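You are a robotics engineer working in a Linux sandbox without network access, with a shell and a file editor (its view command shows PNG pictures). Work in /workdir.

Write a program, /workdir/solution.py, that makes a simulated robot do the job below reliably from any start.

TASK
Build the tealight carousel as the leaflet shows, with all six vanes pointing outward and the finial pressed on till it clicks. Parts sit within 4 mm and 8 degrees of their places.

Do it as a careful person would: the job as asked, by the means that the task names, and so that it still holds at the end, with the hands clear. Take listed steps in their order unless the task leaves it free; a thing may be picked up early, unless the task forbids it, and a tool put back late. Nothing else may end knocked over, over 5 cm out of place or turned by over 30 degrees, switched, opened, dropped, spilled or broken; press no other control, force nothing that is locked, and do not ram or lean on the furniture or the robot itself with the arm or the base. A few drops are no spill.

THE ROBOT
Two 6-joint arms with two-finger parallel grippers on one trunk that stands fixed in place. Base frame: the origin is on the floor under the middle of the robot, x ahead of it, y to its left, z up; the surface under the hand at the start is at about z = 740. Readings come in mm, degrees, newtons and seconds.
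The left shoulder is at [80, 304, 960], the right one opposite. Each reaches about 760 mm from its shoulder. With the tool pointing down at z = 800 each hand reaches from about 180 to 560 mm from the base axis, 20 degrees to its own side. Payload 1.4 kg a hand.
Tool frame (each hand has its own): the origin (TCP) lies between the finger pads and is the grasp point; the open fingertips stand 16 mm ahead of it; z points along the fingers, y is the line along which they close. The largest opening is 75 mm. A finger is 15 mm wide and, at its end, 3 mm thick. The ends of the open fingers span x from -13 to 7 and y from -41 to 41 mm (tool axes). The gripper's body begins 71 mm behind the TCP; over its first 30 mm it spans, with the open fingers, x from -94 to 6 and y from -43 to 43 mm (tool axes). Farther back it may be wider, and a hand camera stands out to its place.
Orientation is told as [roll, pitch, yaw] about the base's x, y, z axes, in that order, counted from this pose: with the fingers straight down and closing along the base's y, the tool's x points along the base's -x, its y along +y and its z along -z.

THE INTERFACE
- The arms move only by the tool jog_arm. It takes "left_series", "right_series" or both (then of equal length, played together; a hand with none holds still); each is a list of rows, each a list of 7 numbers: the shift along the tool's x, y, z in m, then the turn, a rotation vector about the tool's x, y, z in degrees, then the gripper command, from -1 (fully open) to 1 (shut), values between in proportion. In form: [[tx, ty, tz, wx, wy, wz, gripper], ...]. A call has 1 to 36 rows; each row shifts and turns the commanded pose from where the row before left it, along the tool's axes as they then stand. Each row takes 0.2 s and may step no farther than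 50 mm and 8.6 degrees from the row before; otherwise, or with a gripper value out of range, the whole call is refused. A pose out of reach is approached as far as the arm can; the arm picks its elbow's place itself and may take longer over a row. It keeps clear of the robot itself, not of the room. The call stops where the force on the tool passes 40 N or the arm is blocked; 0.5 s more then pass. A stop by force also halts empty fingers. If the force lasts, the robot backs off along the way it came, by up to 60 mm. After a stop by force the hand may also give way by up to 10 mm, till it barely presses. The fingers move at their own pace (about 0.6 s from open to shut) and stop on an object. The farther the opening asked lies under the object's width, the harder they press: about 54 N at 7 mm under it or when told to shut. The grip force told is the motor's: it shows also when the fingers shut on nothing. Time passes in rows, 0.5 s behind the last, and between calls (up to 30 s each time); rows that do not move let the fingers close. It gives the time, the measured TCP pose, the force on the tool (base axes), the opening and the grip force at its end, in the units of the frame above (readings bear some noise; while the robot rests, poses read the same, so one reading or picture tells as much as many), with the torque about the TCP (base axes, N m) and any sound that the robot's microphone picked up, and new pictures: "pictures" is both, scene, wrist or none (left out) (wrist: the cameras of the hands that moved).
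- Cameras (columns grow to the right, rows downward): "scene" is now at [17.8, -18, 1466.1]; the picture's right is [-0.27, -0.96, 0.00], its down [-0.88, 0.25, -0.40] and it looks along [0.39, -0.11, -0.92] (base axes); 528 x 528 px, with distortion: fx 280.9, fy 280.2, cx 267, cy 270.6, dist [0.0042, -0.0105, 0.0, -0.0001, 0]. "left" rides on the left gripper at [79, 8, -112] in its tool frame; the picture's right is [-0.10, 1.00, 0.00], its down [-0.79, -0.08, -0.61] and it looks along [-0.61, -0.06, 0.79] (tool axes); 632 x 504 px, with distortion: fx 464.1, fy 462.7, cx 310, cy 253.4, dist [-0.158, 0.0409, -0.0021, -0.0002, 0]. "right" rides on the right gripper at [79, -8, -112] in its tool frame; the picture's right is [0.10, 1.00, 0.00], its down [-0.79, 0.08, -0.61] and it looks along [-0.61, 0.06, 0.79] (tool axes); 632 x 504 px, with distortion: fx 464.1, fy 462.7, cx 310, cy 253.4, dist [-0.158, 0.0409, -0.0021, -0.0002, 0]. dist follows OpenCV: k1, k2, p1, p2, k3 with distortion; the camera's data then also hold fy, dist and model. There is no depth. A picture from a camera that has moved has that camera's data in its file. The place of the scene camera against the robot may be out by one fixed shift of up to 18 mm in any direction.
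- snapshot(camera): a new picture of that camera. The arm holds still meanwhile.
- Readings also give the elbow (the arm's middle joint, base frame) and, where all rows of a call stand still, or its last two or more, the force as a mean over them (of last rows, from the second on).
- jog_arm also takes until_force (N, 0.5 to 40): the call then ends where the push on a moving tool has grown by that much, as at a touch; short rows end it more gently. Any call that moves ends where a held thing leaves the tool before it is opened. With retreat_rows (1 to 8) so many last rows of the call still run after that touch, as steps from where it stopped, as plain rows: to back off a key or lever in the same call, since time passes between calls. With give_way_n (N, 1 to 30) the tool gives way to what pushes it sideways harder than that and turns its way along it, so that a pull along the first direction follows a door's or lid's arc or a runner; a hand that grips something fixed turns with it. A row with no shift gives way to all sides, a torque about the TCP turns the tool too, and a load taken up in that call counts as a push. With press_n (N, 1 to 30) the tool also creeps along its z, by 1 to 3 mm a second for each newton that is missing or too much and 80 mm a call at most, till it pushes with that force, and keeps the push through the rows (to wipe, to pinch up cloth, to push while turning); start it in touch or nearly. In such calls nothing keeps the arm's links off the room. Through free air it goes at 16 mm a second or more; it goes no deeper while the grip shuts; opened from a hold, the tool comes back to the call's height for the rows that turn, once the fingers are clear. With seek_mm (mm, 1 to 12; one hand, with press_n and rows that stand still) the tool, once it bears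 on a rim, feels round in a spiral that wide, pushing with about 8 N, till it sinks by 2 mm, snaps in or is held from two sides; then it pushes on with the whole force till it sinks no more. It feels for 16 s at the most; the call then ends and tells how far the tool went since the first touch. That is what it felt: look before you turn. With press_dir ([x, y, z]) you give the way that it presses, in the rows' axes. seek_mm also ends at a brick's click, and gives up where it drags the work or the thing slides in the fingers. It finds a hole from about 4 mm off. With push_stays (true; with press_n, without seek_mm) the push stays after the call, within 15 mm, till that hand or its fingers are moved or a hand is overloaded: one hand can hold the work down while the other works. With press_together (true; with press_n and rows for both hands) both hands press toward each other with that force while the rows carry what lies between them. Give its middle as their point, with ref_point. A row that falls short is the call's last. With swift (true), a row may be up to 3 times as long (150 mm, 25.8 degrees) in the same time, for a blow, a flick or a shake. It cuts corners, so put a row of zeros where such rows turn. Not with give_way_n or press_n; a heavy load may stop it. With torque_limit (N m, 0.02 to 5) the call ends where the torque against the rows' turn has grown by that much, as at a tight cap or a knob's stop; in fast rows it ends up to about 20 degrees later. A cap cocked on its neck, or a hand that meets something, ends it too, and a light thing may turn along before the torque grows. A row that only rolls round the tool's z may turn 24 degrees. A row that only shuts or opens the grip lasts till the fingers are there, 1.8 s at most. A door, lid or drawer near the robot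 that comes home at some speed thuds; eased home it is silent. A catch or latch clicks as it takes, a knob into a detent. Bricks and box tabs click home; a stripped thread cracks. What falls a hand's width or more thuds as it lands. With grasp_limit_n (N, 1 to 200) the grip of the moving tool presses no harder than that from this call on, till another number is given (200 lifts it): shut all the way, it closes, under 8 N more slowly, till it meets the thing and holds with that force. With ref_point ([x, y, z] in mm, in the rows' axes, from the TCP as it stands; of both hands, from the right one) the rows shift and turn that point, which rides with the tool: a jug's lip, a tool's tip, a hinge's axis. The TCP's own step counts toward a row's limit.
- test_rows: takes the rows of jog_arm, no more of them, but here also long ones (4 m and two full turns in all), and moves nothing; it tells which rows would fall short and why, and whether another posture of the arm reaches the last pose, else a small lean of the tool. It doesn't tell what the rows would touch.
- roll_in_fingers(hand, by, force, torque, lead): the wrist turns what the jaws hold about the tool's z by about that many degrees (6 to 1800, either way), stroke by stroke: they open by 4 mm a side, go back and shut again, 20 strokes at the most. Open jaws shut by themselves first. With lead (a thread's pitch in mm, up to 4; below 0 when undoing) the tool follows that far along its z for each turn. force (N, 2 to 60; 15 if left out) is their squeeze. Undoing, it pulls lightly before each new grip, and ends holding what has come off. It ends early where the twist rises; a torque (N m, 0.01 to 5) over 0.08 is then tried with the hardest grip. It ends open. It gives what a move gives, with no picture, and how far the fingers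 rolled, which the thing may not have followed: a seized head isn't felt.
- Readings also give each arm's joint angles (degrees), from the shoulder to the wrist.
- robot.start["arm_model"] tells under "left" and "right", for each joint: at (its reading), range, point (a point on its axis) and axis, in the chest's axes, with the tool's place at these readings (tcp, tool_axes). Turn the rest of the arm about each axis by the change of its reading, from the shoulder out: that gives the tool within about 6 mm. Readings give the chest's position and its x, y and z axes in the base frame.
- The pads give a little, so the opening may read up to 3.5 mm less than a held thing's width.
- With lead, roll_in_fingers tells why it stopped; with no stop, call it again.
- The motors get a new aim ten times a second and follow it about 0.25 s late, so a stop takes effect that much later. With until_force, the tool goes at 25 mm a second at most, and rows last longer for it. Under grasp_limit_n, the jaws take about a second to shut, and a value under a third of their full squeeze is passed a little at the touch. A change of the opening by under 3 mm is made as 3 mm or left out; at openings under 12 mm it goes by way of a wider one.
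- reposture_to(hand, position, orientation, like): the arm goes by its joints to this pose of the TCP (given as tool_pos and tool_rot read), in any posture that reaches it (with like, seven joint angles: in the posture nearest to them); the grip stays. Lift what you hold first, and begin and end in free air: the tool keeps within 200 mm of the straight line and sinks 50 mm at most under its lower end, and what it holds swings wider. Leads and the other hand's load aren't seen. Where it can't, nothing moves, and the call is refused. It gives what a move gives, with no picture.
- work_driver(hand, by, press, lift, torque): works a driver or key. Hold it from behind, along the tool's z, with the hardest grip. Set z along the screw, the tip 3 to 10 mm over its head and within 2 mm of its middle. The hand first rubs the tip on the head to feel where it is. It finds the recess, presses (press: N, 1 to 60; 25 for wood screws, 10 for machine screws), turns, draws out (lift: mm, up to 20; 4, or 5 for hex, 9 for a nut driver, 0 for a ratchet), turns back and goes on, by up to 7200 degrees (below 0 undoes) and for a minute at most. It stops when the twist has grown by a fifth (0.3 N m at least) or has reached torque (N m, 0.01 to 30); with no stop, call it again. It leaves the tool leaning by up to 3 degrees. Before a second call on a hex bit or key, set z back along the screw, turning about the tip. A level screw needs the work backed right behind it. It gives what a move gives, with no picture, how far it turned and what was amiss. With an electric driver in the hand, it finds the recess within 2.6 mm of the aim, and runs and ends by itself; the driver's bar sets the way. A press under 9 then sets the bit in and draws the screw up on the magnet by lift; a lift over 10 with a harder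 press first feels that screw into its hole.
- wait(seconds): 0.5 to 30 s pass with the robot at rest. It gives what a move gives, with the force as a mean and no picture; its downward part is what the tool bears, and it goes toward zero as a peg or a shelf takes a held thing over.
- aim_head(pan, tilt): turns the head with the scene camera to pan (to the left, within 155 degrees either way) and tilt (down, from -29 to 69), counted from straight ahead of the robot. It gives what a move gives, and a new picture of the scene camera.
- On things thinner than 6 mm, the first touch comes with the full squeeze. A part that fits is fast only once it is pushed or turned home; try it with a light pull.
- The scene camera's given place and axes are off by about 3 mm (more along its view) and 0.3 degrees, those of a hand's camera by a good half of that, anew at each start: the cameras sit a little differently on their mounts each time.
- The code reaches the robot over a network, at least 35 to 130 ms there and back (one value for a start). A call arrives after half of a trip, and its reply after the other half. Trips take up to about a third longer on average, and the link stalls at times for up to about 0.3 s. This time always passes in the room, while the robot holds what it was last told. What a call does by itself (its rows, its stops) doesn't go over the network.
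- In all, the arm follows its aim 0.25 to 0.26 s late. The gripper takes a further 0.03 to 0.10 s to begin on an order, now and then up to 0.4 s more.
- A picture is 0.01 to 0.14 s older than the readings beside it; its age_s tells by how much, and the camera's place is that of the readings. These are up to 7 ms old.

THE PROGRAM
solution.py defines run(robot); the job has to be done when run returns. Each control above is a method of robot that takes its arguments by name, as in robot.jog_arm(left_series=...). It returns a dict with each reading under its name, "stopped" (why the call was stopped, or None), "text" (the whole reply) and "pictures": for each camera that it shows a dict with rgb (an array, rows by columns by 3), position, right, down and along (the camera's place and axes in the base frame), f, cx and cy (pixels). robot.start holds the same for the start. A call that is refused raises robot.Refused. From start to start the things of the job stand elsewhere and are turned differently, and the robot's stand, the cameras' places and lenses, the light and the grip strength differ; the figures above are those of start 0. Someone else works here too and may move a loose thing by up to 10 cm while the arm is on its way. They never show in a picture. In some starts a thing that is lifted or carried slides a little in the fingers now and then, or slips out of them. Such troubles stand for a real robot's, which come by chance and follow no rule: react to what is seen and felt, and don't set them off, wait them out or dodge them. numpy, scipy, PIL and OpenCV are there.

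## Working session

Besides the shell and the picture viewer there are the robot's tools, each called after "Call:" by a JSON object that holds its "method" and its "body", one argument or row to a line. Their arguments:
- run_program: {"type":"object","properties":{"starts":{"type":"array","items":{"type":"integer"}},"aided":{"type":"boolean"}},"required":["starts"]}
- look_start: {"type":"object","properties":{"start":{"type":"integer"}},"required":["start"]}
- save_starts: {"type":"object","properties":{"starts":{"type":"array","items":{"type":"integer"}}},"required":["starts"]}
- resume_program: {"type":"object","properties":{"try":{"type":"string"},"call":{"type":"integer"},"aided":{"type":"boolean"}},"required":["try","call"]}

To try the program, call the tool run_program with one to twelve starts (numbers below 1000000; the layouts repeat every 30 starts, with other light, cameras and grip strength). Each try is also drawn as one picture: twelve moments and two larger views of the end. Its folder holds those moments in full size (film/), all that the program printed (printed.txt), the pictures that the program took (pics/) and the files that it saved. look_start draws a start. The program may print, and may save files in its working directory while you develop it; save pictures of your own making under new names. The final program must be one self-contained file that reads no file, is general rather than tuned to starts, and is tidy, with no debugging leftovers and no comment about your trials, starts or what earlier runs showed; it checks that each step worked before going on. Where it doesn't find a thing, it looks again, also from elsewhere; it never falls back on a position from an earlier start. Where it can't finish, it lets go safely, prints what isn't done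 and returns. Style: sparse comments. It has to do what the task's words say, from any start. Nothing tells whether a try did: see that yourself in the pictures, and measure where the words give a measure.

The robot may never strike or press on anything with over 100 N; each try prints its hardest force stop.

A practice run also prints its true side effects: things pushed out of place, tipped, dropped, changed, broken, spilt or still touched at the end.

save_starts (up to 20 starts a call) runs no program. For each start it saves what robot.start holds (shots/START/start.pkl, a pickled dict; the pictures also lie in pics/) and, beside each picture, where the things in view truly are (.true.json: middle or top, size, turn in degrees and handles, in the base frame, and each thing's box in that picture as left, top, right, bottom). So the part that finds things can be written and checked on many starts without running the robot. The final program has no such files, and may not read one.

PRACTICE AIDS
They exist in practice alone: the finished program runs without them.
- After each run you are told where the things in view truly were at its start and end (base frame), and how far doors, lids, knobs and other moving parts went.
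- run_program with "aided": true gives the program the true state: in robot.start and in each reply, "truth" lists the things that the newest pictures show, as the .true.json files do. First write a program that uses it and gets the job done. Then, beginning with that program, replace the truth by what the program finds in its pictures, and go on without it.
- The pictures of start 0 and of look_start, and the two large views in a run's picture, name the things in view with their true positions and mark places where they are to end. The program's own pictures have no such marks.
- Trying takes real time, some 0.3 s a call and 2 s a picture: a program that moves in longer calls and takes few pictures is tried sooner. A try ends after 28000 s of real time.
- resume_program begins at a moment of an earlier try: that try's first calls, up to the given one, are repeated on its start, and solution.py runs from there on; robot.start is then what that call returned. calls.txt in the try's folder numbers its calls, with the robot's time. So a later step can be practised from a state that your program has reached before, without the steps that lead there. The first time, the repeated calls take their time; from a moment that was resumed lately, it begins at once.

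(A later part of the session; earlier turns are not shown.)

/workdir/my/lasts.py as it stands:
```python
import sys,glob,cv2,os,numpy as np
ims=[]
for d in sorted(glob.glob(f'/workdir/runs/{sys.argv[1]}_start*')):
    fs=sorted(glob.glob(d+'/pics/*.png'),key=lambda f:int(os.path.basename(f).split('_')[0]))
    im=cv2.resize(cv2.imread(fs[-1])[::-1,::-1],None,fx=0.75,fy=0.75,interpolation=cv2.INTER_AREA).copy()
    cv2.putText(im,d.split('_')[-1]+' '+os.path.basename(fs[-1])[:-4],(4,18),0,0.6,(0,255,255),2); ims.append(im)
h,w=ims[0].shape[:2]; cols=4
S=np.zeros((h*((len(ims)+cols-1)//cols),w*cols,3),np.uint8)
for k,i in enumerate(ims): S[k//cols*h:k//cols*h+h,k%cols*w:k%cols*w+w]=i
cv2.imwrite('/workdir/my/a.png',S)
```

Call:
{"method": "run_program", "body": {
  "starts": [9,13,22,24,0,20],
  "aided": true
}}

```text
start 9: the program ran to its end; ended at 660 s after 221 calls; force stops 0; side effects: none; picture: runs/056_start9/film.png
truly, at the start (base frame, mm): carousel base middle [517.0, -187.0, 763.0], turned -89.0 degrees; tree turntable middle [533.0, 144.0, 871.0], turned -89.0 degrees; tealight middle [375.0, -23.0, 757.0], turned -89.0 degrees; tealight middle [374.0, 49.0, 757.0], turned -89.0 degrees; tealight middle [447.0, -22.0, 757.0], turned -89.0 degrees; tealight middle [446.0, 50.0, 757.0], turned -89.0 degrees; turned post middle [379.0, 122.0, 836.0], turned -89.0 degrees; turned post middle [378.0, 182.0, 836.0], turned -89.0 degrees; top beam middle [644.0, -445.0, 765.0], turned -89.0 degrees; spoked hub middle [565.0, 9.0, 767.0], turned -79.0 degrees; fan vane middle [405.0, -368.0, 769.0], turned 1.0 degrees; fan vane middle [406.0, -448.0, 769.0], turned 1.0 degrees; fan vane middle [407.0, -528.0, 769.0], turned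 1.0 degrees; fan vane middle [530.0, -366.0, 769.0], turned 1.0 degrees; fan vane middle [531.0, -446.0, 769.0], turned 1.0 degrees; fan vane middle [532.0, -526.0, 769.0], turned 1.0 degrees
truly, at the end (base frame, mm): carousel base middle [516.0, -187.0, 763.0], turned -90.0 degrees; tree turntable middle [533.0, 144.0, 871.0], turned -89.0 degrees; tealight middle [375.0, -23.0, 757.0], turned -89.0 degrees; tealight middle [446.0, 50.0, 757.0], turned -89.0 degrees; turned post middle [379.0, 122.0, 836.0], turned -89.0 degrees; turned post middle [378.0, 182.0, 836.0], turned -89.0 degrees; top beam middle [648.0, -441.0, 765.0], turned -89.0 degrees; spoked hub middle [565.0, 9.0, 767.0], turned -79.0 degrees; fan vane middle [405.0, -368.0, 769.0], turned 1.0 degrees; fan vane middle [406.0, -448.0, 769.0], turned 1.0 degrees; fan vane middle [407.0, -528.0, 769.0], turned 1.0 degrees; fan vane middle [530.0, -366.0, 769.0], turned 1.0 degrees; fan vane middle [531.0, -446.0, 769.0], turned 1.0 degrees; fan vane middle [532.0, -526.0, 769.0], turned 1.0 degrees; finial middle [634.0, 85.0, 764.0], turned -89.0 degrees; carousel board middle [507.0, -187.0, 753.0], turned -89.0 degrees
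landed beam 29 [ 632.06 -301.94  760.33] 4 ([631.0, -301.0, 760.0], -104.0)
  ready 40
landed beam 46 [ 681.51 -321.77  755.25] 1 ([681.0, -320.0, 755.0], -72.0)
RAKE 46 78 0.7111138114897375
TROUBLE 53 the beam can't be reached
RAKE 57 59 0.5274993957502792
TROUBLE 64 the beam can't be reached
RAKE 69 72 0.5883815601005438
TROUBLE 76 the beam can't be reached
RAKE 81 81 0.5088807776462119
TROUBLE 88 the beam can't be reached
RAKE 93 81 0.5829591292438029
TROUBLE 99 the beam can't be reached
RAKE 103 81 0.5857227262469994
TROUBLE 110 the beam can't be reached
  ready 147
landed beam 153 [ 639.35 -299.58  759.6 ] 3 ([637.0, -297.0, 760.0], -94.0)
  ready 164
landed beam 170 [ 658.53 -297.32  763.08] 91 ([657.0, -295.0, 762.0], -76.0)
RAKE 170 156 91.18691078228153
TROUBLE 183 the beam can't be reached
  ready 208
221 t 660 real 672 cpu 130

start 13: the program ran to its end; ended at 675 s after 261 calls; force stops 0; side effects: none; picture: runs/056_start13/film.png
truly, at the start (base frame, mm): carousel base middle [513.0, -204.0, 763.0], turned -90.0 degrees; tree turntable middle [535.0, 126.0, 871.0], turned -90.0 degrees; tealight middle [374.0, -38.0, 757.0], turned -90.0 degrees; tealight middle [374.0, 34.0, 757.0], turned -90.0 degrees; tealight middle [446.0, -39.0, 757.0], turned -90.0 degrees; tealight middle [446.0, 33.0, 757.0], turned -90.0 degrees; turned post middle [380.0, 107.0, 836.0], turned -90.0 degrees; turned post middle [380.0, 167.0, 836.0], turned -90.0 degrees; top beam middle [637.0, -464.0, 765.0], turned -90.0 degrees; spoked hub middle [564.0, -9.0, 767.0], turned -80.0 degrees; fan vane middle [399.0, -383.0, 769.0], turned 0.0 degrees; fan vane middle [399.0, -463.0, 769.0], turned 0.0 degrees; fan vane middle [399.0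, -543.0, 769.0], turned 0.0 degrees; fan vane middle [524.0, -384.0, 769.0], turned 0.0 degrees; fan vane middle [524.0, -464.0, 769.0], turned 0.0 degrees; fan vane middle [524.0, -544.0, 769.0], turned 0.0 degrees
truly, at the end (base frame, mm): carousel base middle [513.0, -204.0, 763.0], turned -91.0 degrees; tree turntable middle [535.0, 126.0, 871.0], turned -90.0 degrees; tealight middle [374.0, -38.0, 757.0], turned -90.0 degrees; tealight middle [374.0, 34.0, 757.0], turned -90.0 degrees; tealight middle [446.0, -39.0, 757.0], turned -90.0 degrees; tealight middle [446.0, 33.0, 757.0], turned -90.0 degrees; turned post middle [380.0, 107.0, 836.0], turned -90.0 degrees; turned post middle [380.0, 167.0, 836.0], turned -90.0 degrees; top beam middle [668.0, -190.0, 755.0], turned -89.0 degrees; spoked hub middle [564.0, -9.0, 767.0], turned -80.0 degrees; fan vane middle [399.0, -383.0, 769.0], turned 0.0 degrees; fan vane middle [399.0, -463.0, 769.0], turned 0.0 degrees; fan vane middle [399.0, -543.0, 769.0], turned 0.0 degrees; fan vane middle [524.0, -384.0, 769.0], turned 0.0 degrees; fan vane middle [524.0, -464.0, 769.0], turned 0.0 degrees; fan vane middle [524.0, -544.0, 769.0], turned 0.0 degrees
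landed beam 31 [ 645.45 -308.67  762.99] 91 ([646.0, -306.0, 762.0], -104.0)
RAKE 31 183 91.32327322850455
TROUBLE 43 the beam can't be reached
  ready 57
landed beam 64 [ 655.71 -308.45  756.87] 2 ([657.0, -305.0, 755.0], -86.0)
RAKE 64 123 2.1766585550318513
TROUBLE 72 the beam can't be reached
TROUBLE 101 the hand doesn't get to the beam
RAKE 105 136 0.18113462967789168
TROUBLE 114 the beam can't be reached
TROUBLE 141 the beam doesn't go home
TROUBLE 151 the beam doesn't go home
TROUBLE 161 the beam doesn't go home
TROUBLE 176 the beam doesn't go home
TROUBLE 190 the beam doesn't go home
TROUBLE 200 the beam doesn't go home
TROUBLE 216 the beam doesn't go home
TROUBLE 229 the beam doesn't go home
TROUBLE 242 the beam doesn't go home
FAILED beam 242 the beam doesn't go home
261 t 675 real 783 cpu 119

start 22: the program ran to its end; ended at 663 s after 206 calls; force stops 0; side effects: none; picture: runs/056_start22/film.png
truly, at the start (base frame, mm): carousel base middle [516.0, -165.0, 763.0], turned -90.0 degrees; tree turntable middle [533.0, 165.0, 871.0], turned -90.0 degrees; tealight middle [375.0, -1.0, 757.0], turned -90.0 degrees; tealight middle [374.0, 71.0, 757.0], turned -90.0 degrees; tealight middle [447.0, -1.0, 757.0], turned -90.0 degrees; tealight middle [446.0, 71.0, 757.0], turned -90.0 degrees; turned post middle [378.0, 144.0, 836.0], turned -90.0 degrees; turned post middle [378.0, 204.0, 836.0], turned -90.0 degrees; top beam middle [643.0, -424.0, 765.0], turned -90.0 degrees; spoked hub middle [564.0, 30.0, 767.0], turned -80.0 degrees; fan vane middle [404.0, -346.0, 769.0], turned 0.0 degrees; fan vane middle [405.0, -426.0, 769.0], turned 0.0 degrees; fan vane middle [405.0, -506.0, 769.0], turned 0.0 degrees; fan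 vane middle [529.0, -345.0, 769.0], turned 0.0 degrees; fan vane middle [530.0, -425.0, 769.0], turned 0.0 degrees; fan vane middle [530.0, -505.0, 769.0], turned 0.0 degrees
truly, at the end (base frame, mm): carousel base middle [516.0, -165.0, 763.0], turned -90.0 degrees; tree turntable middle [533.0, 165.0, 871.0], turned -90.0 degrees; tealight middle [375.0, -1.0, 757.0], turned -90.0 degrees; tealight middle [374.0, 71.0, 757.0], turned -90.0 degrees; tealight middle [447.0, -1.0, 757.0], turned -90.0 degrees; tealight middle [446.0, 71.0, 757.0], turned -90.0 degrees; turned post middle [378.0, 144.0, 836.0], turned -90.0 degrees; turned post middle [378.0, 204.0, 836.0], turned -90.0 degrees; top beam middle [385.0, -142.0, 755.0], turned 96.0 degrees; spoked hub middle [564.0, 30.0, 767.0], turned -80.0 degrees; fan vane middle [404.0, -346.0, 769.0], turned 0.0 degrees; fan vane middle [405.0, -426.0, 769.0], turned 0.0 degrees; fan vane middle [405.0, -506.0, 769.0], turned 0.0 degrees; fan vane middle [529.0, -345.0, 769.0], turned 0.0 degrees; fan vane middle [530.0, -425.0, 769.0], turned 0.0 degrees; fan vane middle [530.0, -505.0, 769.0], turned 0.0 degrees
landed beam 30 [ 633.45 -279.04  756.81] 4 ([633.0, -281.0, 767.0], -88.0)
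RAKE 30 159 3.945803637757575
TROUBLE 37 the beam can't be reached
RAKE 41 198 91.97083908133895
TROUBLE 55 the beam can't be reached
  ready 71
landed beam 78 [ 651.98 -253.48  763.68] 92 ([651.0, -254.0, 762.0], -81.0)
RAKE 78 174 92.04689448261442
TROUBLE 92 the beam can't be reached
  ready 108
landed beam 114 [ 631.03 -277.09  755.49] 2 ([629.0, -278.0, 755.0], -107.0)
  ready 145
landed beam 151 [ 643.42 -297.93  759.65] 3 ([640.0, -300.0, 761.0], 86.0)
  ready 162
FAILED beam 177 the beam doesn't go home
206 t 663 real 715 cpu 153

start 24: the program ran to its end; ended at 498 s after 170 calls; force stops 0; side effects: none; picture: runs/056_start24/film.png
truly, at the start (base frame, mm): carousel base middle [517.0, -179.0, 763.0], turned -90.0 degrees; tree turntable middle [537.0, 151.0, 871.0], turned -90.0 degrees; tealight middle [377.0, 58.0, 757.0], turned -90.0 degrees; tealight middle [449.0, -14.0, 757.0], turned -90.0 degrees; tealight middle [449.0, 58.0, 757.0], turned -90.0 degrees; turned post middle [382.0, 131.0, 836.0], turned -90.0 degrees; turned post middle [382.0, 191.0, 836.0], turned -90.0 degrees; top beam middle [641.0, -439.0, 765.0], turned -90.0 degrees; spoked hub middle [567.0, 16.0, 767.0], turned -80.0 degrees; fan vane middle [403.0, -359.0, 769.0], turned 0.0 degrees; fan vane middle [403.0, -439.0, 769.0], turned 0.0 degrees; fan vane middle [403.0, -519.0, 769.0], turned 0.0 degrees; fan vane middle [528.0, -359.0, 769.0], turned 0.0 degrees; fan vane middle [528.0, -439.0, 769.0], turned 0.0 degrees; fan vane middle [528.0, -519.0, 769.0], turned 0.0 degrees; finial middle [637.0, 91.0, 764.0], turned -90.0 degrees
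truly, at the end (base frame, mm): carousel base middle [517.0, -179.0, 763.0], turned -90.0 degrees; tree turntable middle [537.0, 151.0, 871.0], turned -90.0 degrees; tealight middle [377.0, -14.0, 757.0], turned -90.0 degrees; tealight middle [377.0, 58.0, 757.0], turned -90.0 degrees; tealight middle [449.0, -14.0, 757.0], turned -90.0 degrees; tealight middle [449.0, 58.0, 757.0], turned -90.0 degrees; turned post middle [382.0, 191.0, 836.0], turned -90.0 degrees; top beam middle [640.0, -440.0, 765.0], turned -90.0 degrees; spoked hub middle [567.0, 16.0, 767.0], turned -80.0 degrees; fan vane middle [403.0, -359.0, 769.0], turned 0.0 degrees; fan vane middle [403.0, -439.0, 769.0], turned 0.0 degrees; fan vane middle [403.0, -519.0, 769.0], turned 0.0 degrees; fan vane middle [528.0, -359.0, 769.0], turned 0.0 degrees; fan vane middle [528.0, -439.0, 769.0], turned 0.0 degrees; fan vane middle [528.0, -519.0, 769.0], turned 0.0 degrees; carousel board middle [507.0, -179.0, 753.0], turned -90.0 degrees
landed beam 30 [ 638.37 -313.55  759.32] 3 ([634.0, -313.0, 761.0], -84.0)
  ready 40
landed beam 46 [ 640.18 -294.35  759.71] 3 ([637.0, -293.0, 760.0], -85.0)
  ready 57
landed beam 63 [ 647.25 -312.34  760.08] 3 ([643.0, -311.0, 761.0], -86.0)
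TROUBLE 71 the hand doesn't get to the beam
TROUBLE 96 the hand doesn't get to the beam
  ready 110
landed beam 116 [ 646.32 -299.63  768.28] 91 ([643.0, -298.0, 767.0], -88.0)
RAKE 116 177 91.2647401601329
TROUBLE 127 the beam can't be reached
TROUBLE 142 the right arm was stopped: stopped in row 6 (right hand): the held thing left the tool; the commanded pose is now the measured one
  ready 157
170 t 498 real 505 cpu 104

start 0: the program ran to its end; ended at 470 s after 176 calls; force stops 0; side effects: none; picture: runs/056_start0/film.png
truly, at the start (base frame, mm): carousel base middle [479.0, -201.0, 763.0], turned -87.0 degrees; tree turntable middle [482.0, 130.0, 871.0], turned -87.0 degrees; tealight middle [330.0, -43.0, 757.0], turned -87.0 degrees; tealight middle [327.0, 28.0, 757.0], turned -87.0 degrees; tealight middle [402.0, -40.0, 757.0], turned -87.0 degrees; tealight middle [398.0, 32.0, 757.0], turned -87.0 degrees; turned post middle [328.0, 102.0, 836.0], turned -87.0 degrees; turned post middle [325.0, 161.0, 836.0], turned -87.0 degrees; top beam middle [617.0, -454.0, 765.0], turned -87.0 degrees; spoked hub middle [519.0, -4.0, 767.0], turned -77.0 degrees; fan vane middle [375.0, -387.0, 769.0], turned 3.0 degrees; fan vane middle [379.0, -467.0, 769.0], turned 3.0 degrees; fan vane middle [383.0, -546.0, 769.0], turned 3.0 degrees; fan vane middle [499.0, -380.0, 769.0], turned 3.0 degrees; fan vane middle [504.0, -460.0, 769.0], turned 3.0 degrees; fan vane middle [508.0, -540.0, 769.0], turned 3.0 degrees
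truly, at the end (base frame, mm): carousel base middle [479.0, -201.0, 763.0], turned -87.0 degrees; tree turntable middle [482.0, 130.0, 871.0], turned -87.0 degrees; tealight middle [330.0, -44.0, 757.0], turned -87.0 degrees; tealight middle [327.0, 28.0, 757.0], turned -87.0 degrees; tealight middle [402.0, -40.0, 757.0], turned -87.0 degrees; tealight middle [399.0, 32.0, 757.0], turned -87.0 degrees; top beam middle [621.0, -456.0, 765.0], turned -87.0 degrees; fan vane middle [375.0, -387.0, 769.0], turned 3.0 degrees; fan vane middle [379.0, -467.0, 769.0], turned 3.0 degrees; fan vane middle [383.0, -546.0, 769.0], turned 3.0 degrees; fan vane middle [500.0, -380.0, 769.0], turned 3.0 degrees; fan vane middle [504.0, -460.0, 769.0], turned 3.0 degrees; fan vane middle [508.0, -540.0, 769.0], turned 3.0 degrees; finial middle [585.0, 75.0, 764.0], turned -87.0 degrees; carousel board middle [469.0, -202.0, 753.0], turned -87.0 degrees; carousel leaflet middle [835.0, -488.0, 873.0], turned -87.0 degrees
landed beam 30 [ 612.05 -322.04  768.67] 92 ([611.0, -322.0, 767.0], -98.0)
RAKE 30 225 91.51026494147979
TROUBLE 42 the beam can't be reached
  ready 56
landed beam 62 [ 616.14 -329.07  760.36] 3 ([614.0, -328.0, 761.0], -93.0)
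TROUBLE 70 the hand doesn't get to the beam
  ready 84
landed beam 90 [ 621.73 -330.68  759.18] 3 ([619.0, -330.0, 761.0], -78.0)
TROUBLE 98 the hand doesn't get to the beam
  ready 113
landed beam 119 [ 616.39 -286.67  755.13] 1 ([614.0, -285.0, 755.0], -90.0)
  ready 155
176 t 470 real 463 cpu 100

start 20: the program ran to its end; ended at 382 s after 135 calls; force stops 0; side effects: none; picture: runs/056_start20/film.png
truly, at the start (base frame, mm): carousel base middle [411.0, -176.0, 763.0], turned -90.0 degrees; tree turntable middle [431.0, 154.0, 871.0], turned -90.0 degrees; tealight middle [271.0, -12.0, 757.0], turned -90.0 degrees; tealight middle [271.0, 60.0, 757.0], turned -90.0 degrees; tealight middle [343.0, -12.0, 757.0], turned -90.0 degrees; tealight middle [343.0, 60.0, 757.0], turned -90.0 degrees; turned post middle [276.0, 133.0, 836.0], turned -90.0 degrees; turned post middle [276.0, 193.0, 836.0], turned -90.0 degrees; top beam middle [537.0, -436.0, 765.0], turned -90.0 degrees; spoked hub middle [461.0, 19.0, 767.0], turned -80.0 degrees; fan vane middle [298.0, -357.0, 769.0], turned 0.0 degrees; fan vane middle [298.0, -437.0, 769.0], turned 0.0 degrees; fan vane middle [299.0, -517.0, 769.0], turned 0.0 degrees; fan vane middle [423.0, -356.0, 769.0], turned 0.0 degrees; fan vane middle [423.0, -436.0, 769.0], turned 0.0 degrees; fan vane middle [424.0, -516.0, 769.0], turned 0.0 degrees
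truly, at the end (base frame, mm): carousel base middle [411.0, -176.0, 763.0], turned -90.0 degrees; tree turntable middle [431.0, 154.0, 871.0], turned -90.0 degrees; tealight middle [343.0, -12.0, 757.0], turned -90.0 degrees; tealight middle [343.0, 60.0, 757.0], turned -90.0 degrees; turned post middle [276.0, 133.0, 836.0], turned -90.0 degrees; turned post middle [276.0, 193.0, 836.0], turned -90.0 degrees; top beam middle [537.0, -437.0, 765.0], turned 90.0 degrees; spoked hub middle [461.0, 19.0, 767.0], turned -80.0 degrees; fan vane middle [298.0, -357.0, 769.0], turned 0.0 degrees; fan vane middle [298.0, -437.0, 769.0], turned 0.0 degrees; fan vane middle [299.0, -517.0, 769.0], turned 0.0 degrees; fan vane middle [423.0, -356.0, 769.0], turned 0.0 degrees; fan vane middle [423.0, -436.0, 769.0], turned 0.0 degrees; fan vane middle [424.0, -516.0, 769.0], turned 0.0 degrees; finial middle [531.0, 94.0, 764.0], turned -90.0 degrees; carousel board middle [401.0, -176.0, 753.0], turned -90.0 degrees
landed beam 51 [ 533.37 -314.15  760.13] 3 ([533.0, -313.0, 761.0], -83.0)
  ready 62
landed beam 68 [ 545.95 -278.75  755.44] 1 ([545.0, -276.0, 755.0], -103.0)
  ready 78
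landed beam 84 [ 539.02 -315.68  760.02] 3 ([538.0, -314.0, 761.0], -92.0)
TROUBLE 89 the beam is not where it was
  ready 104
landed beam 110 [ 541.4  -299.87  759.25] 3 ([543.0, -297.0, 760.0], -88.0)
  ready 120
135 t 382 real 427 cpu 126
```

```bash
cd /workdir && cp old/final2.py solution.py && wc -l solution.py && diff old/src051/job.py src/job.py; for f in kin vision shapes arm bench paths main; do diff -q old/src051/$f.py src/$f.py; done; ls runs | tail -30
```

```text
2334 solution.py
317c317
<                 cost = costs[k] + 3 * max(8 - gap, 0) + 5 * max(4 - margins[k], 0)
---
>                 cost = costs[k] + 3 * max(8 - gap, 0) + 5 * max(4 - margins[k], 0) + tilt(seat.turns[k])
328c328
<             gates, tilts = {VANE: ([15.6], [0]), BEAM: ([], range(-16, 17, 8))}.get(kind, ([14], [0]))
---
>             gates, tilts = {VANE: ([15.6], [0]), BEAM: ([], range(-32, 33, 8))}.get(kind, ([14], [0]))
364a365,377
>     def strokes(self, beam):
>         """Pushes that help with a fallen beam: their worth, and where they begin and end, along it and beyond it."""
>         back = inv(beam.pose @ spin(180 * (beam.pose[1, 1] < 0)))
>         x, y, z = np.vstack([apply(back @ T, shape.skin) for T, shape in self.bench.solids([beam])]).T
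>         for side in (-1, 1):
>             ahead = (x < 0) & (np.abs(side * y - 62) < 37) & (np.abs(z - 7) < 5)
>             free = -13 - x[ahead].max(initial=-110)
>             for along, length in itertools.product((60 * side, 80 * side), (22, 32, 42)):
>                 yield min(length, 3 * free - 50) + 0.15 * free, (along, 20), (along, 20 - length)
>             if free < 30:
>                 overlap = 96 - (side * y)[ahead & (x > -50)].min()
>                 yield 25 - 0.5 * overlap, (112 * side, -2), ((86 - min(overlap, 40)) * side, -2)
> 
366c379
<         """Draws one end of a fallen beam nearer with the shut fingers."""
---
>         """Draws one end of a fallen beam nearer with the shut fingers, or first slides it past what blocks that end."""
368,371c381,383
<         ways = itertools.product((-80, -60, 60, 80), range(0, 50, 5), (-90, 90), (22, 32, 42))
<         for offset, sway, turn, stroke in ways:
<             start, end = (astride(beam.pose, offset, (x + 0.17 * sway, 5), sway, turn) for x in (20, 20 - stroke))
<             options.append((0.4 * sway - stroke, [start, shift(z=45) @ start, shift(z=2) @ end, shift(z=45) @ end]))
---
>         for (worth, *ends), sway, turn in itertools.product(self.strokes(beam), range(0, 50, 5), (-90, 90)):
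>             start, end = (astride(beam.pose, along, (x + 0.17 * sway, 5), sway, turn) for along, x in ends)
>             options.append((0.4 * sway - worth, [start, shift(z=45) @ start, shift(z=2) @ end, shift(z=45) @ end]))
561a574
>         edge = 13 * abs(turn[2, 0])  # a beam that is set down aslant rests on its edge
563c576
<             self.sink(arm, seat, turn, (0, 0, 0), push)
---
>             self.sink(arm, seat, turn, (0, 0, edge), push)
566c579
<             if seat.offset(part)[2] < (4.5 if snaps else 1.5):
---
>             if seat.offset(part)[2] - edge < (4.5 if snaps else 1.5):
570c583
<             if seat.height(part, last) > 0.6 * last:
---
>             if seat.height(part, last) - edge > 0.6 * last:
693c706
<         for self.attempt in range(9):
---
>         for self.attempt in range(12):
054_start329
054_start330
054_start331
054_start332
054_start333
054_start334
054_start335
055_start13
055_start22
055_start24
055_start324
055_start9
056_start0
056_start13
056_start20
056_start22
056_start24
056_start9
rp_start312
rp_start313
rp_start314
rp_start315
rp_start316
rp_start317
rp_start318
rp_start319
rp_start320
rp_start321
rp_start322
rp_start323
```

```bash
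cd /workdir && python3 my/lasts.py 054 && cat my/trace.py | head -50 && sed -n 1,200p runs/056_start13/out.txt | cut -c1-220 | tail -90
```

```text
"""compact trace of an unaided try from its pictures' camera data: trace.py RUN..."""
import sys,os,glob,json,itertools,numpy as np
MOUNT={'left':([79,8,-112],[-0.10,1.00,0],[-0.79,-0.08,-0.61],[-0.61,-0.06,0.79]),'right':([79,-8,-112],[0.10,1.00,0],[-0.79,0.08,-0.61],[-0.61,0.06,0.79])}
def tcp(f,side):
    d=json.load(open(f)); p,*ax=MOUNT[side]
    R=np.array([d['right'],d['down'],d['along']]).T@np.array(ax); return np.array(d['position'])-R@p,R
for run in sys.argv[1:]:
    s=int(run.split('start')[-1])%30
    t=[t for f in glob.glob(f'/workdir/shots/{s}/pics/*.true.json') for t in json.load(open(f))['things'] if t['name']=='carousel base'][0]
    a=np.radians((t['yaw']+180)%180-90); Rz=np.array([[np.cos(a),-np.sin(a)],[np.sin(a),np.cos(a)]]); c=np.array(t['centre'][:2])
    L=[(f't{i}',x,y,765) for i,(x,y) in enumerate(itertools.product((-140,-68),(165,237)))]+[('p0',-135,310,880),('p1',-135,370,880),('T',20,330,940),('H',50,195,785),('F',120,270,770),('B',125,-260,770)]
    L+=[(f'v{i}',x,y,780) for i,(x,y) in enumerate(itertools.product((-150,-25),(-180,-260,-340)))]
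    fs=sorted((f for f in glob.glob(f'/workdir/runs/{run}/pics/*.json') if 'scene' not in f and 'true' not in f),key=lambda f:int(os.path.basename(f).split('_')[0]))[2:]
    seq=[]
    for f in fs:
        n,side=os.path.basename(f)[:-5].split('_'); p,R=tcp(f,side); xy=Rz.T@(p[:2]-c)
        d=[np.linalg.norm([xy[0]-x,xy[1]-y,0.45*(p[2]-z)])-(25 if k=='B' else 0) for k,x,y,z in L]; k=int(np.argmin(d))
        lab=L[k][0] if d[k]<42 else '#' if abs(xy[0])<105 and abs(xy[1])<110 and p[2]<1075 else 'LOW' if p[2]<800 else '.'
        seq.append((int(n),side[0],lab))
    keep=[x for i,x in enumerate(seq) if not(x[2]=='.' and i and seq[i-1][0]==x[0]-1 and seq[i-1][1]!=x[1])]
    out=[]
    for (lab,side),g in itertools.groupby(keep,key=lambda x:(x[2],x[1] if x[2]!='.' else '')):
        g=list(g); out.append('.'*len(g) if lab=='.' else f'#{len(g)}' if lab=='#' else f'{lab}{side.upper() if side=="l" else ""}x{len(g)}@{g[0][0]}')
    print(run,' '.join(out),'\n')
      reach [-0.9   0.93 -1.74]
  look 128 r 345/388 d=0.7mm,0.3° 0.4s
    opening 25.7 [ 1.87 -0.13  2.2 ] 
  look 131 r 217/276 d=0.8mm,0.2° held 0.74/160 [-0.1  0.5 -0.5  0.  -0.6  0.4] vane7:0.54/93 0.4s
  look 133 r 198/245 d=3.9mm,0.9° held 0.86/157 [-0.1  0.6 -0.5  3.   0.4 -0.2] 1.0s
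    hover off [ 6.91 -1.99 23.88] tilt [25.08 -0.12] yaw -1.4 1 
    sink [-0.74  0.24 16.65] [-0.2 -0.3  0.3] 
    sink [-1.51  1.84 10.08] [1.8 0.6 0.9] 
    sink [-2.02  0.94  9.59] [-3.3  2.2  1.8] 
  look 137 r 160/192 d=1.4mm,0.3° held 0.84/158 [ 0.1  0.   0.1  0.1 -0.7  0.1] 0.6s
    sunk off [-1.14  2.02 10.46] tilt [23.77  0.65] yaw 0.7 
    sink [-4.63  1.49 10.58] [-0.7  0.4  1.5] 
  look 139 r 160/189 d=0.2mm,0.1° held 0.73/158 [ 0.   0.  -0.1  0.1 -0.2  0. ] 0.5s
    sunk off [-4.64  1.78 10.69] tilt [24.33  0.36] yaw 0.8 
    sink [-6.59  2.15 10.52] [ 3.3 -2.3  2.8] 
  look 141 r 150/177 d=0.1mm,0.1° held 0.83/159 [ 0.  -0.   0.1  0.  -0.2  0.1] 0.4s
    sunk off [-6.75  2.07 10.71] tilt [24.69  0.41] yaw 0.1 
 TROUBLE the beam doesn't go home [141 t=467]
  look 144 r 167/209 d=0.7mm,0.2° held 0.81/159 [-0.   0.   0.  -0.  -0.1 -0.1] 0.3s
    hover off [ 4.55 -1.61 13.  ] tilt [22.39  0.98] yaw -0.4 1 
    sink [-3.75  2.08 13.62] [-2.6  0.6 -0.8] 
  look 146 r 168/203 d=0.3mm,0.2° held 0.79/158 [ 0.  -0.  -0.1 -0.  -0.  -0. ] 0.6s
    sunk off [-4.11  2.1  13.84] tilt [24.09 -0.15] yaw 0.9 
    sink [-5.58  2.63 10.87] [-2.8  0.9  1.4] 
    sink [-5.66  2.13 10.87] [0.2 0.2 0.3] 
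  look 149 r 153/182 d=0.2mm,0.0° held 0.91/150 [-0.1  0.4  0.8  2.1 -1.6 -0.1] 0.6s
    sunk off [-3.4   1.31 12.23] tilt [26.8   2.68] yaw 2.9 
    sink [-4.45  1.49 12.68] [-2.7  0.7  0.3] 
  look 151 r 163/195 d=0.6mm,0.1° held 0.76/152 [-0.   0.1 -0.2 -0.   0.2  0. ] 0.6s
    sunk off [-5.15  0.64 12.6 ] tilt [23.95 -0.66] yaw 0.2 
 TROUBLE the beam doesn't go home [151 t=484]
  look 154 r 214/240 d=0.6mm,0.1° held 0.89/150 [ 0.   0.  -0.2  0.1  0.1  0. ] 0.2s
    hover off [ 1.58 -3.9  24.78] tilt [22.89  0.19] yaw -0.2 1 
    sink [-2.84  0.35 26.11] [-2.9  1.1 -0.1] 
  look 156 r 186/225 d=0.4mm,0.0° held 0.92/149 [-0.   0.  -0.2 -0.1  0.1  0. ] 0.2s
    sunk off [-3.63  0.29 26.01] tilt [24.01 -0.65] yaw 0.7 
    sink [-2.2  -1.75 23.08] [-5.5  2.9 -1. ] 
    sink [-3.32 -0.73 23.54] [-0.2 -0.6 -0.1] 
  look 159 r 191/229 d=0.2mm,0.0° held 0.91/151 [ 0.   0.  -0.   0.1 -0.   0. ] 0.4s
    sunk off [-3.56 -1.34 23.52] tilt [24.12 -0.32] yaw 0.3 
    sink [-5.02  0.17 23.28] [-3.8  2.7 -0.5] 
  look 161 r 180/219 d=0.2mm,0.1° held 0.92/151 [-0.  0. -0. -0.  0. -0.] 0.4s
    sunk off [-5.58  0.25 23.41] tilt [24.46 -0.54] yaw 0.3 
 TROUBLE the beam doesn't go home [161 t=500]
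  look 164 r 229/252 d=0.4mm,0.1° held 0.87/150 [-0. -0. -0. -0. -0. -0.] 0.3s
    hover off [-4.61  0.14 38.  ] tilt [24.01 -0.55] yaw -0.5 1 
    sink [-3.06 -1.44 35.93] [-0.5 -0.5  0.2] 
    sink [-3.26 -1.33 35.65] [-6.5  4.  -0.3] 
  look 167 r 215/248 d=0.1mm,0.1° held 0.89/150 [ 0.  0. -0. -0. -0. -0.] 0.2s
    sunk off [-3.48 -1.42 35.75] tilt [24.07 -0.03] yaw 0.4 
    sink [-4.1  -1.2  33.53] [-0.3  0.2 -1.1] 
    sink [-2.95 -1.4  31.17] [ 2.1 -0.1  0.1] 
    sink [-3.71 -1.24 27.95] [ 5.6 -2.5 -0.1] 
    sink [-2.52 -1.1  24.35] [0.7 0.8 0. ] 
    sink [-2.85 -1.17 24.12] [ 0.3 -0.2  0.5] 
  look 173 r 187/226 d=0.3mm,0.1° held 0.92/150 [ 0.1  0.   0.   0.1 -0.1 -0. ] 0.6s
    sunk off [-2.43 -1.73 24.11] tilt [24.25 -0.04] yaw 0.4 
    sink [-5.2  -0.18 20.57] [-4.5  2.3 -0.3] 
    sink [-6.57  0.41 20.36] [-1.7  1.5  0.2] 
  look 176 r 166/203 d=0.2mm,0.0° held 0.91/148 [-0.  0. -0.  0.  0. -0.] 0.5s
    sunk off [-6.9   0.4  20.45] tilt [24.77 -0.32] yaw 0.4 
 TROUBLE the beam doesn't go home [176 t=525]
  look 179 r 212/251 d=0.4mm,0.1° held 0.89/149 [-0.  -0.   0.  -0.1 -0.   0. ] 0.3s
    hover off [ 0.51 -2.35 31.34] tilt [23.43  0.32] yaw 0.3 1 
    sink [-0.92 -1.86 30.02] [-4.7  2.6 -1.1] 
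    sink [-3.08 -1.11 31.23] [-2.9  1.  -0.5] 
  look 182 r 210/240 d=0.4mm,0.1° held 0.91/151 [ 0. -0. -0. -0.  0. -0.] 0.3s
    sunk off [-3.33 -0.17 31.45] tilt [24.17 -0.04] yaw 0.5 
    sink [-1.71  0.15 26.58] [-2.4  1.3  0.1] 
    sink [-4.13  1.04 25.63] [-9.6  5.6 -0.7] 
  look 185 r 202/236 d=0.2mm,0.0° held 0.93/150 [ 0.  0. -0.  0. -0. -0.] 0.3s
    sunk off [-4.36  0.84 25.82] tilt [24.42 -0.42] yaw 0.3 
    sink [-3.21  0.03 21.84] [-8.2  4.1 -0.4] 
    sink [-4.17  0.51 17.13] [-7.8  3.6 -0.5] 
    sink [-4.53  1.23 13.59] [-7.5  4.8  0.7] 
    sink [-5.79  2.19 12.62] [-6.   3.7  0.6] 
  look 190 r 172/197 d=0.5mm,0.1° held 0.87/149 [ 0.1 -0.   0.7  0.1 -0.6 -0.1] 0.2s
    sunk off [-5.81  0.98 13.22] tilt [24.73  0.07] yaw 0.1 
 TROUBLE the beam doesn't go home [190 t=548]
  look 193 r 196/244 d=0.5mm,0.1° held 0.89/150 [ 0.1 -0.1  0.6  0.  -0.5 -0. ] 0.5s
    hover off [ 1.33 -1.7  23.95] tilt [23.34  0.93] yaw 0.3 1 
    sink [-5.46  1.82 25.46] [-1.1  0.1 -0.4] 
  look 195 r 190/212 d=0.8mm,0.1° held 0.92/150 [-0.2  0.1 -1.3 -0.1  1.   0.1] 0.2s
    sunk off [-6.08  3.85 24.5 ] tilt [24.38 -1.33] yaw 0.4 
    sink [-6.03  3.15 25.37] [-2.7  2.3  0.6] 
  look 197 r 193/212 d=2.4mm,0.5° held 0.89/150 [-0. -0. -0. -0.  0. -0.] 0.6s
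    sunk off [-7.66  2.22 26.48] tilt [24.    0.28] yaw -0.8 
    sink [-5.    0.98 16.1 ] [ 4.6 -3.  -1.1] 
    sink [-8.51  2.5  15.82] [ 0.2 -1.5  1.1] 
  look 200 r 166/194 d=0.4mm,0.1° held 0.85/149 [-0.  0. -0.  0. -0. -0.] 0.5s
```

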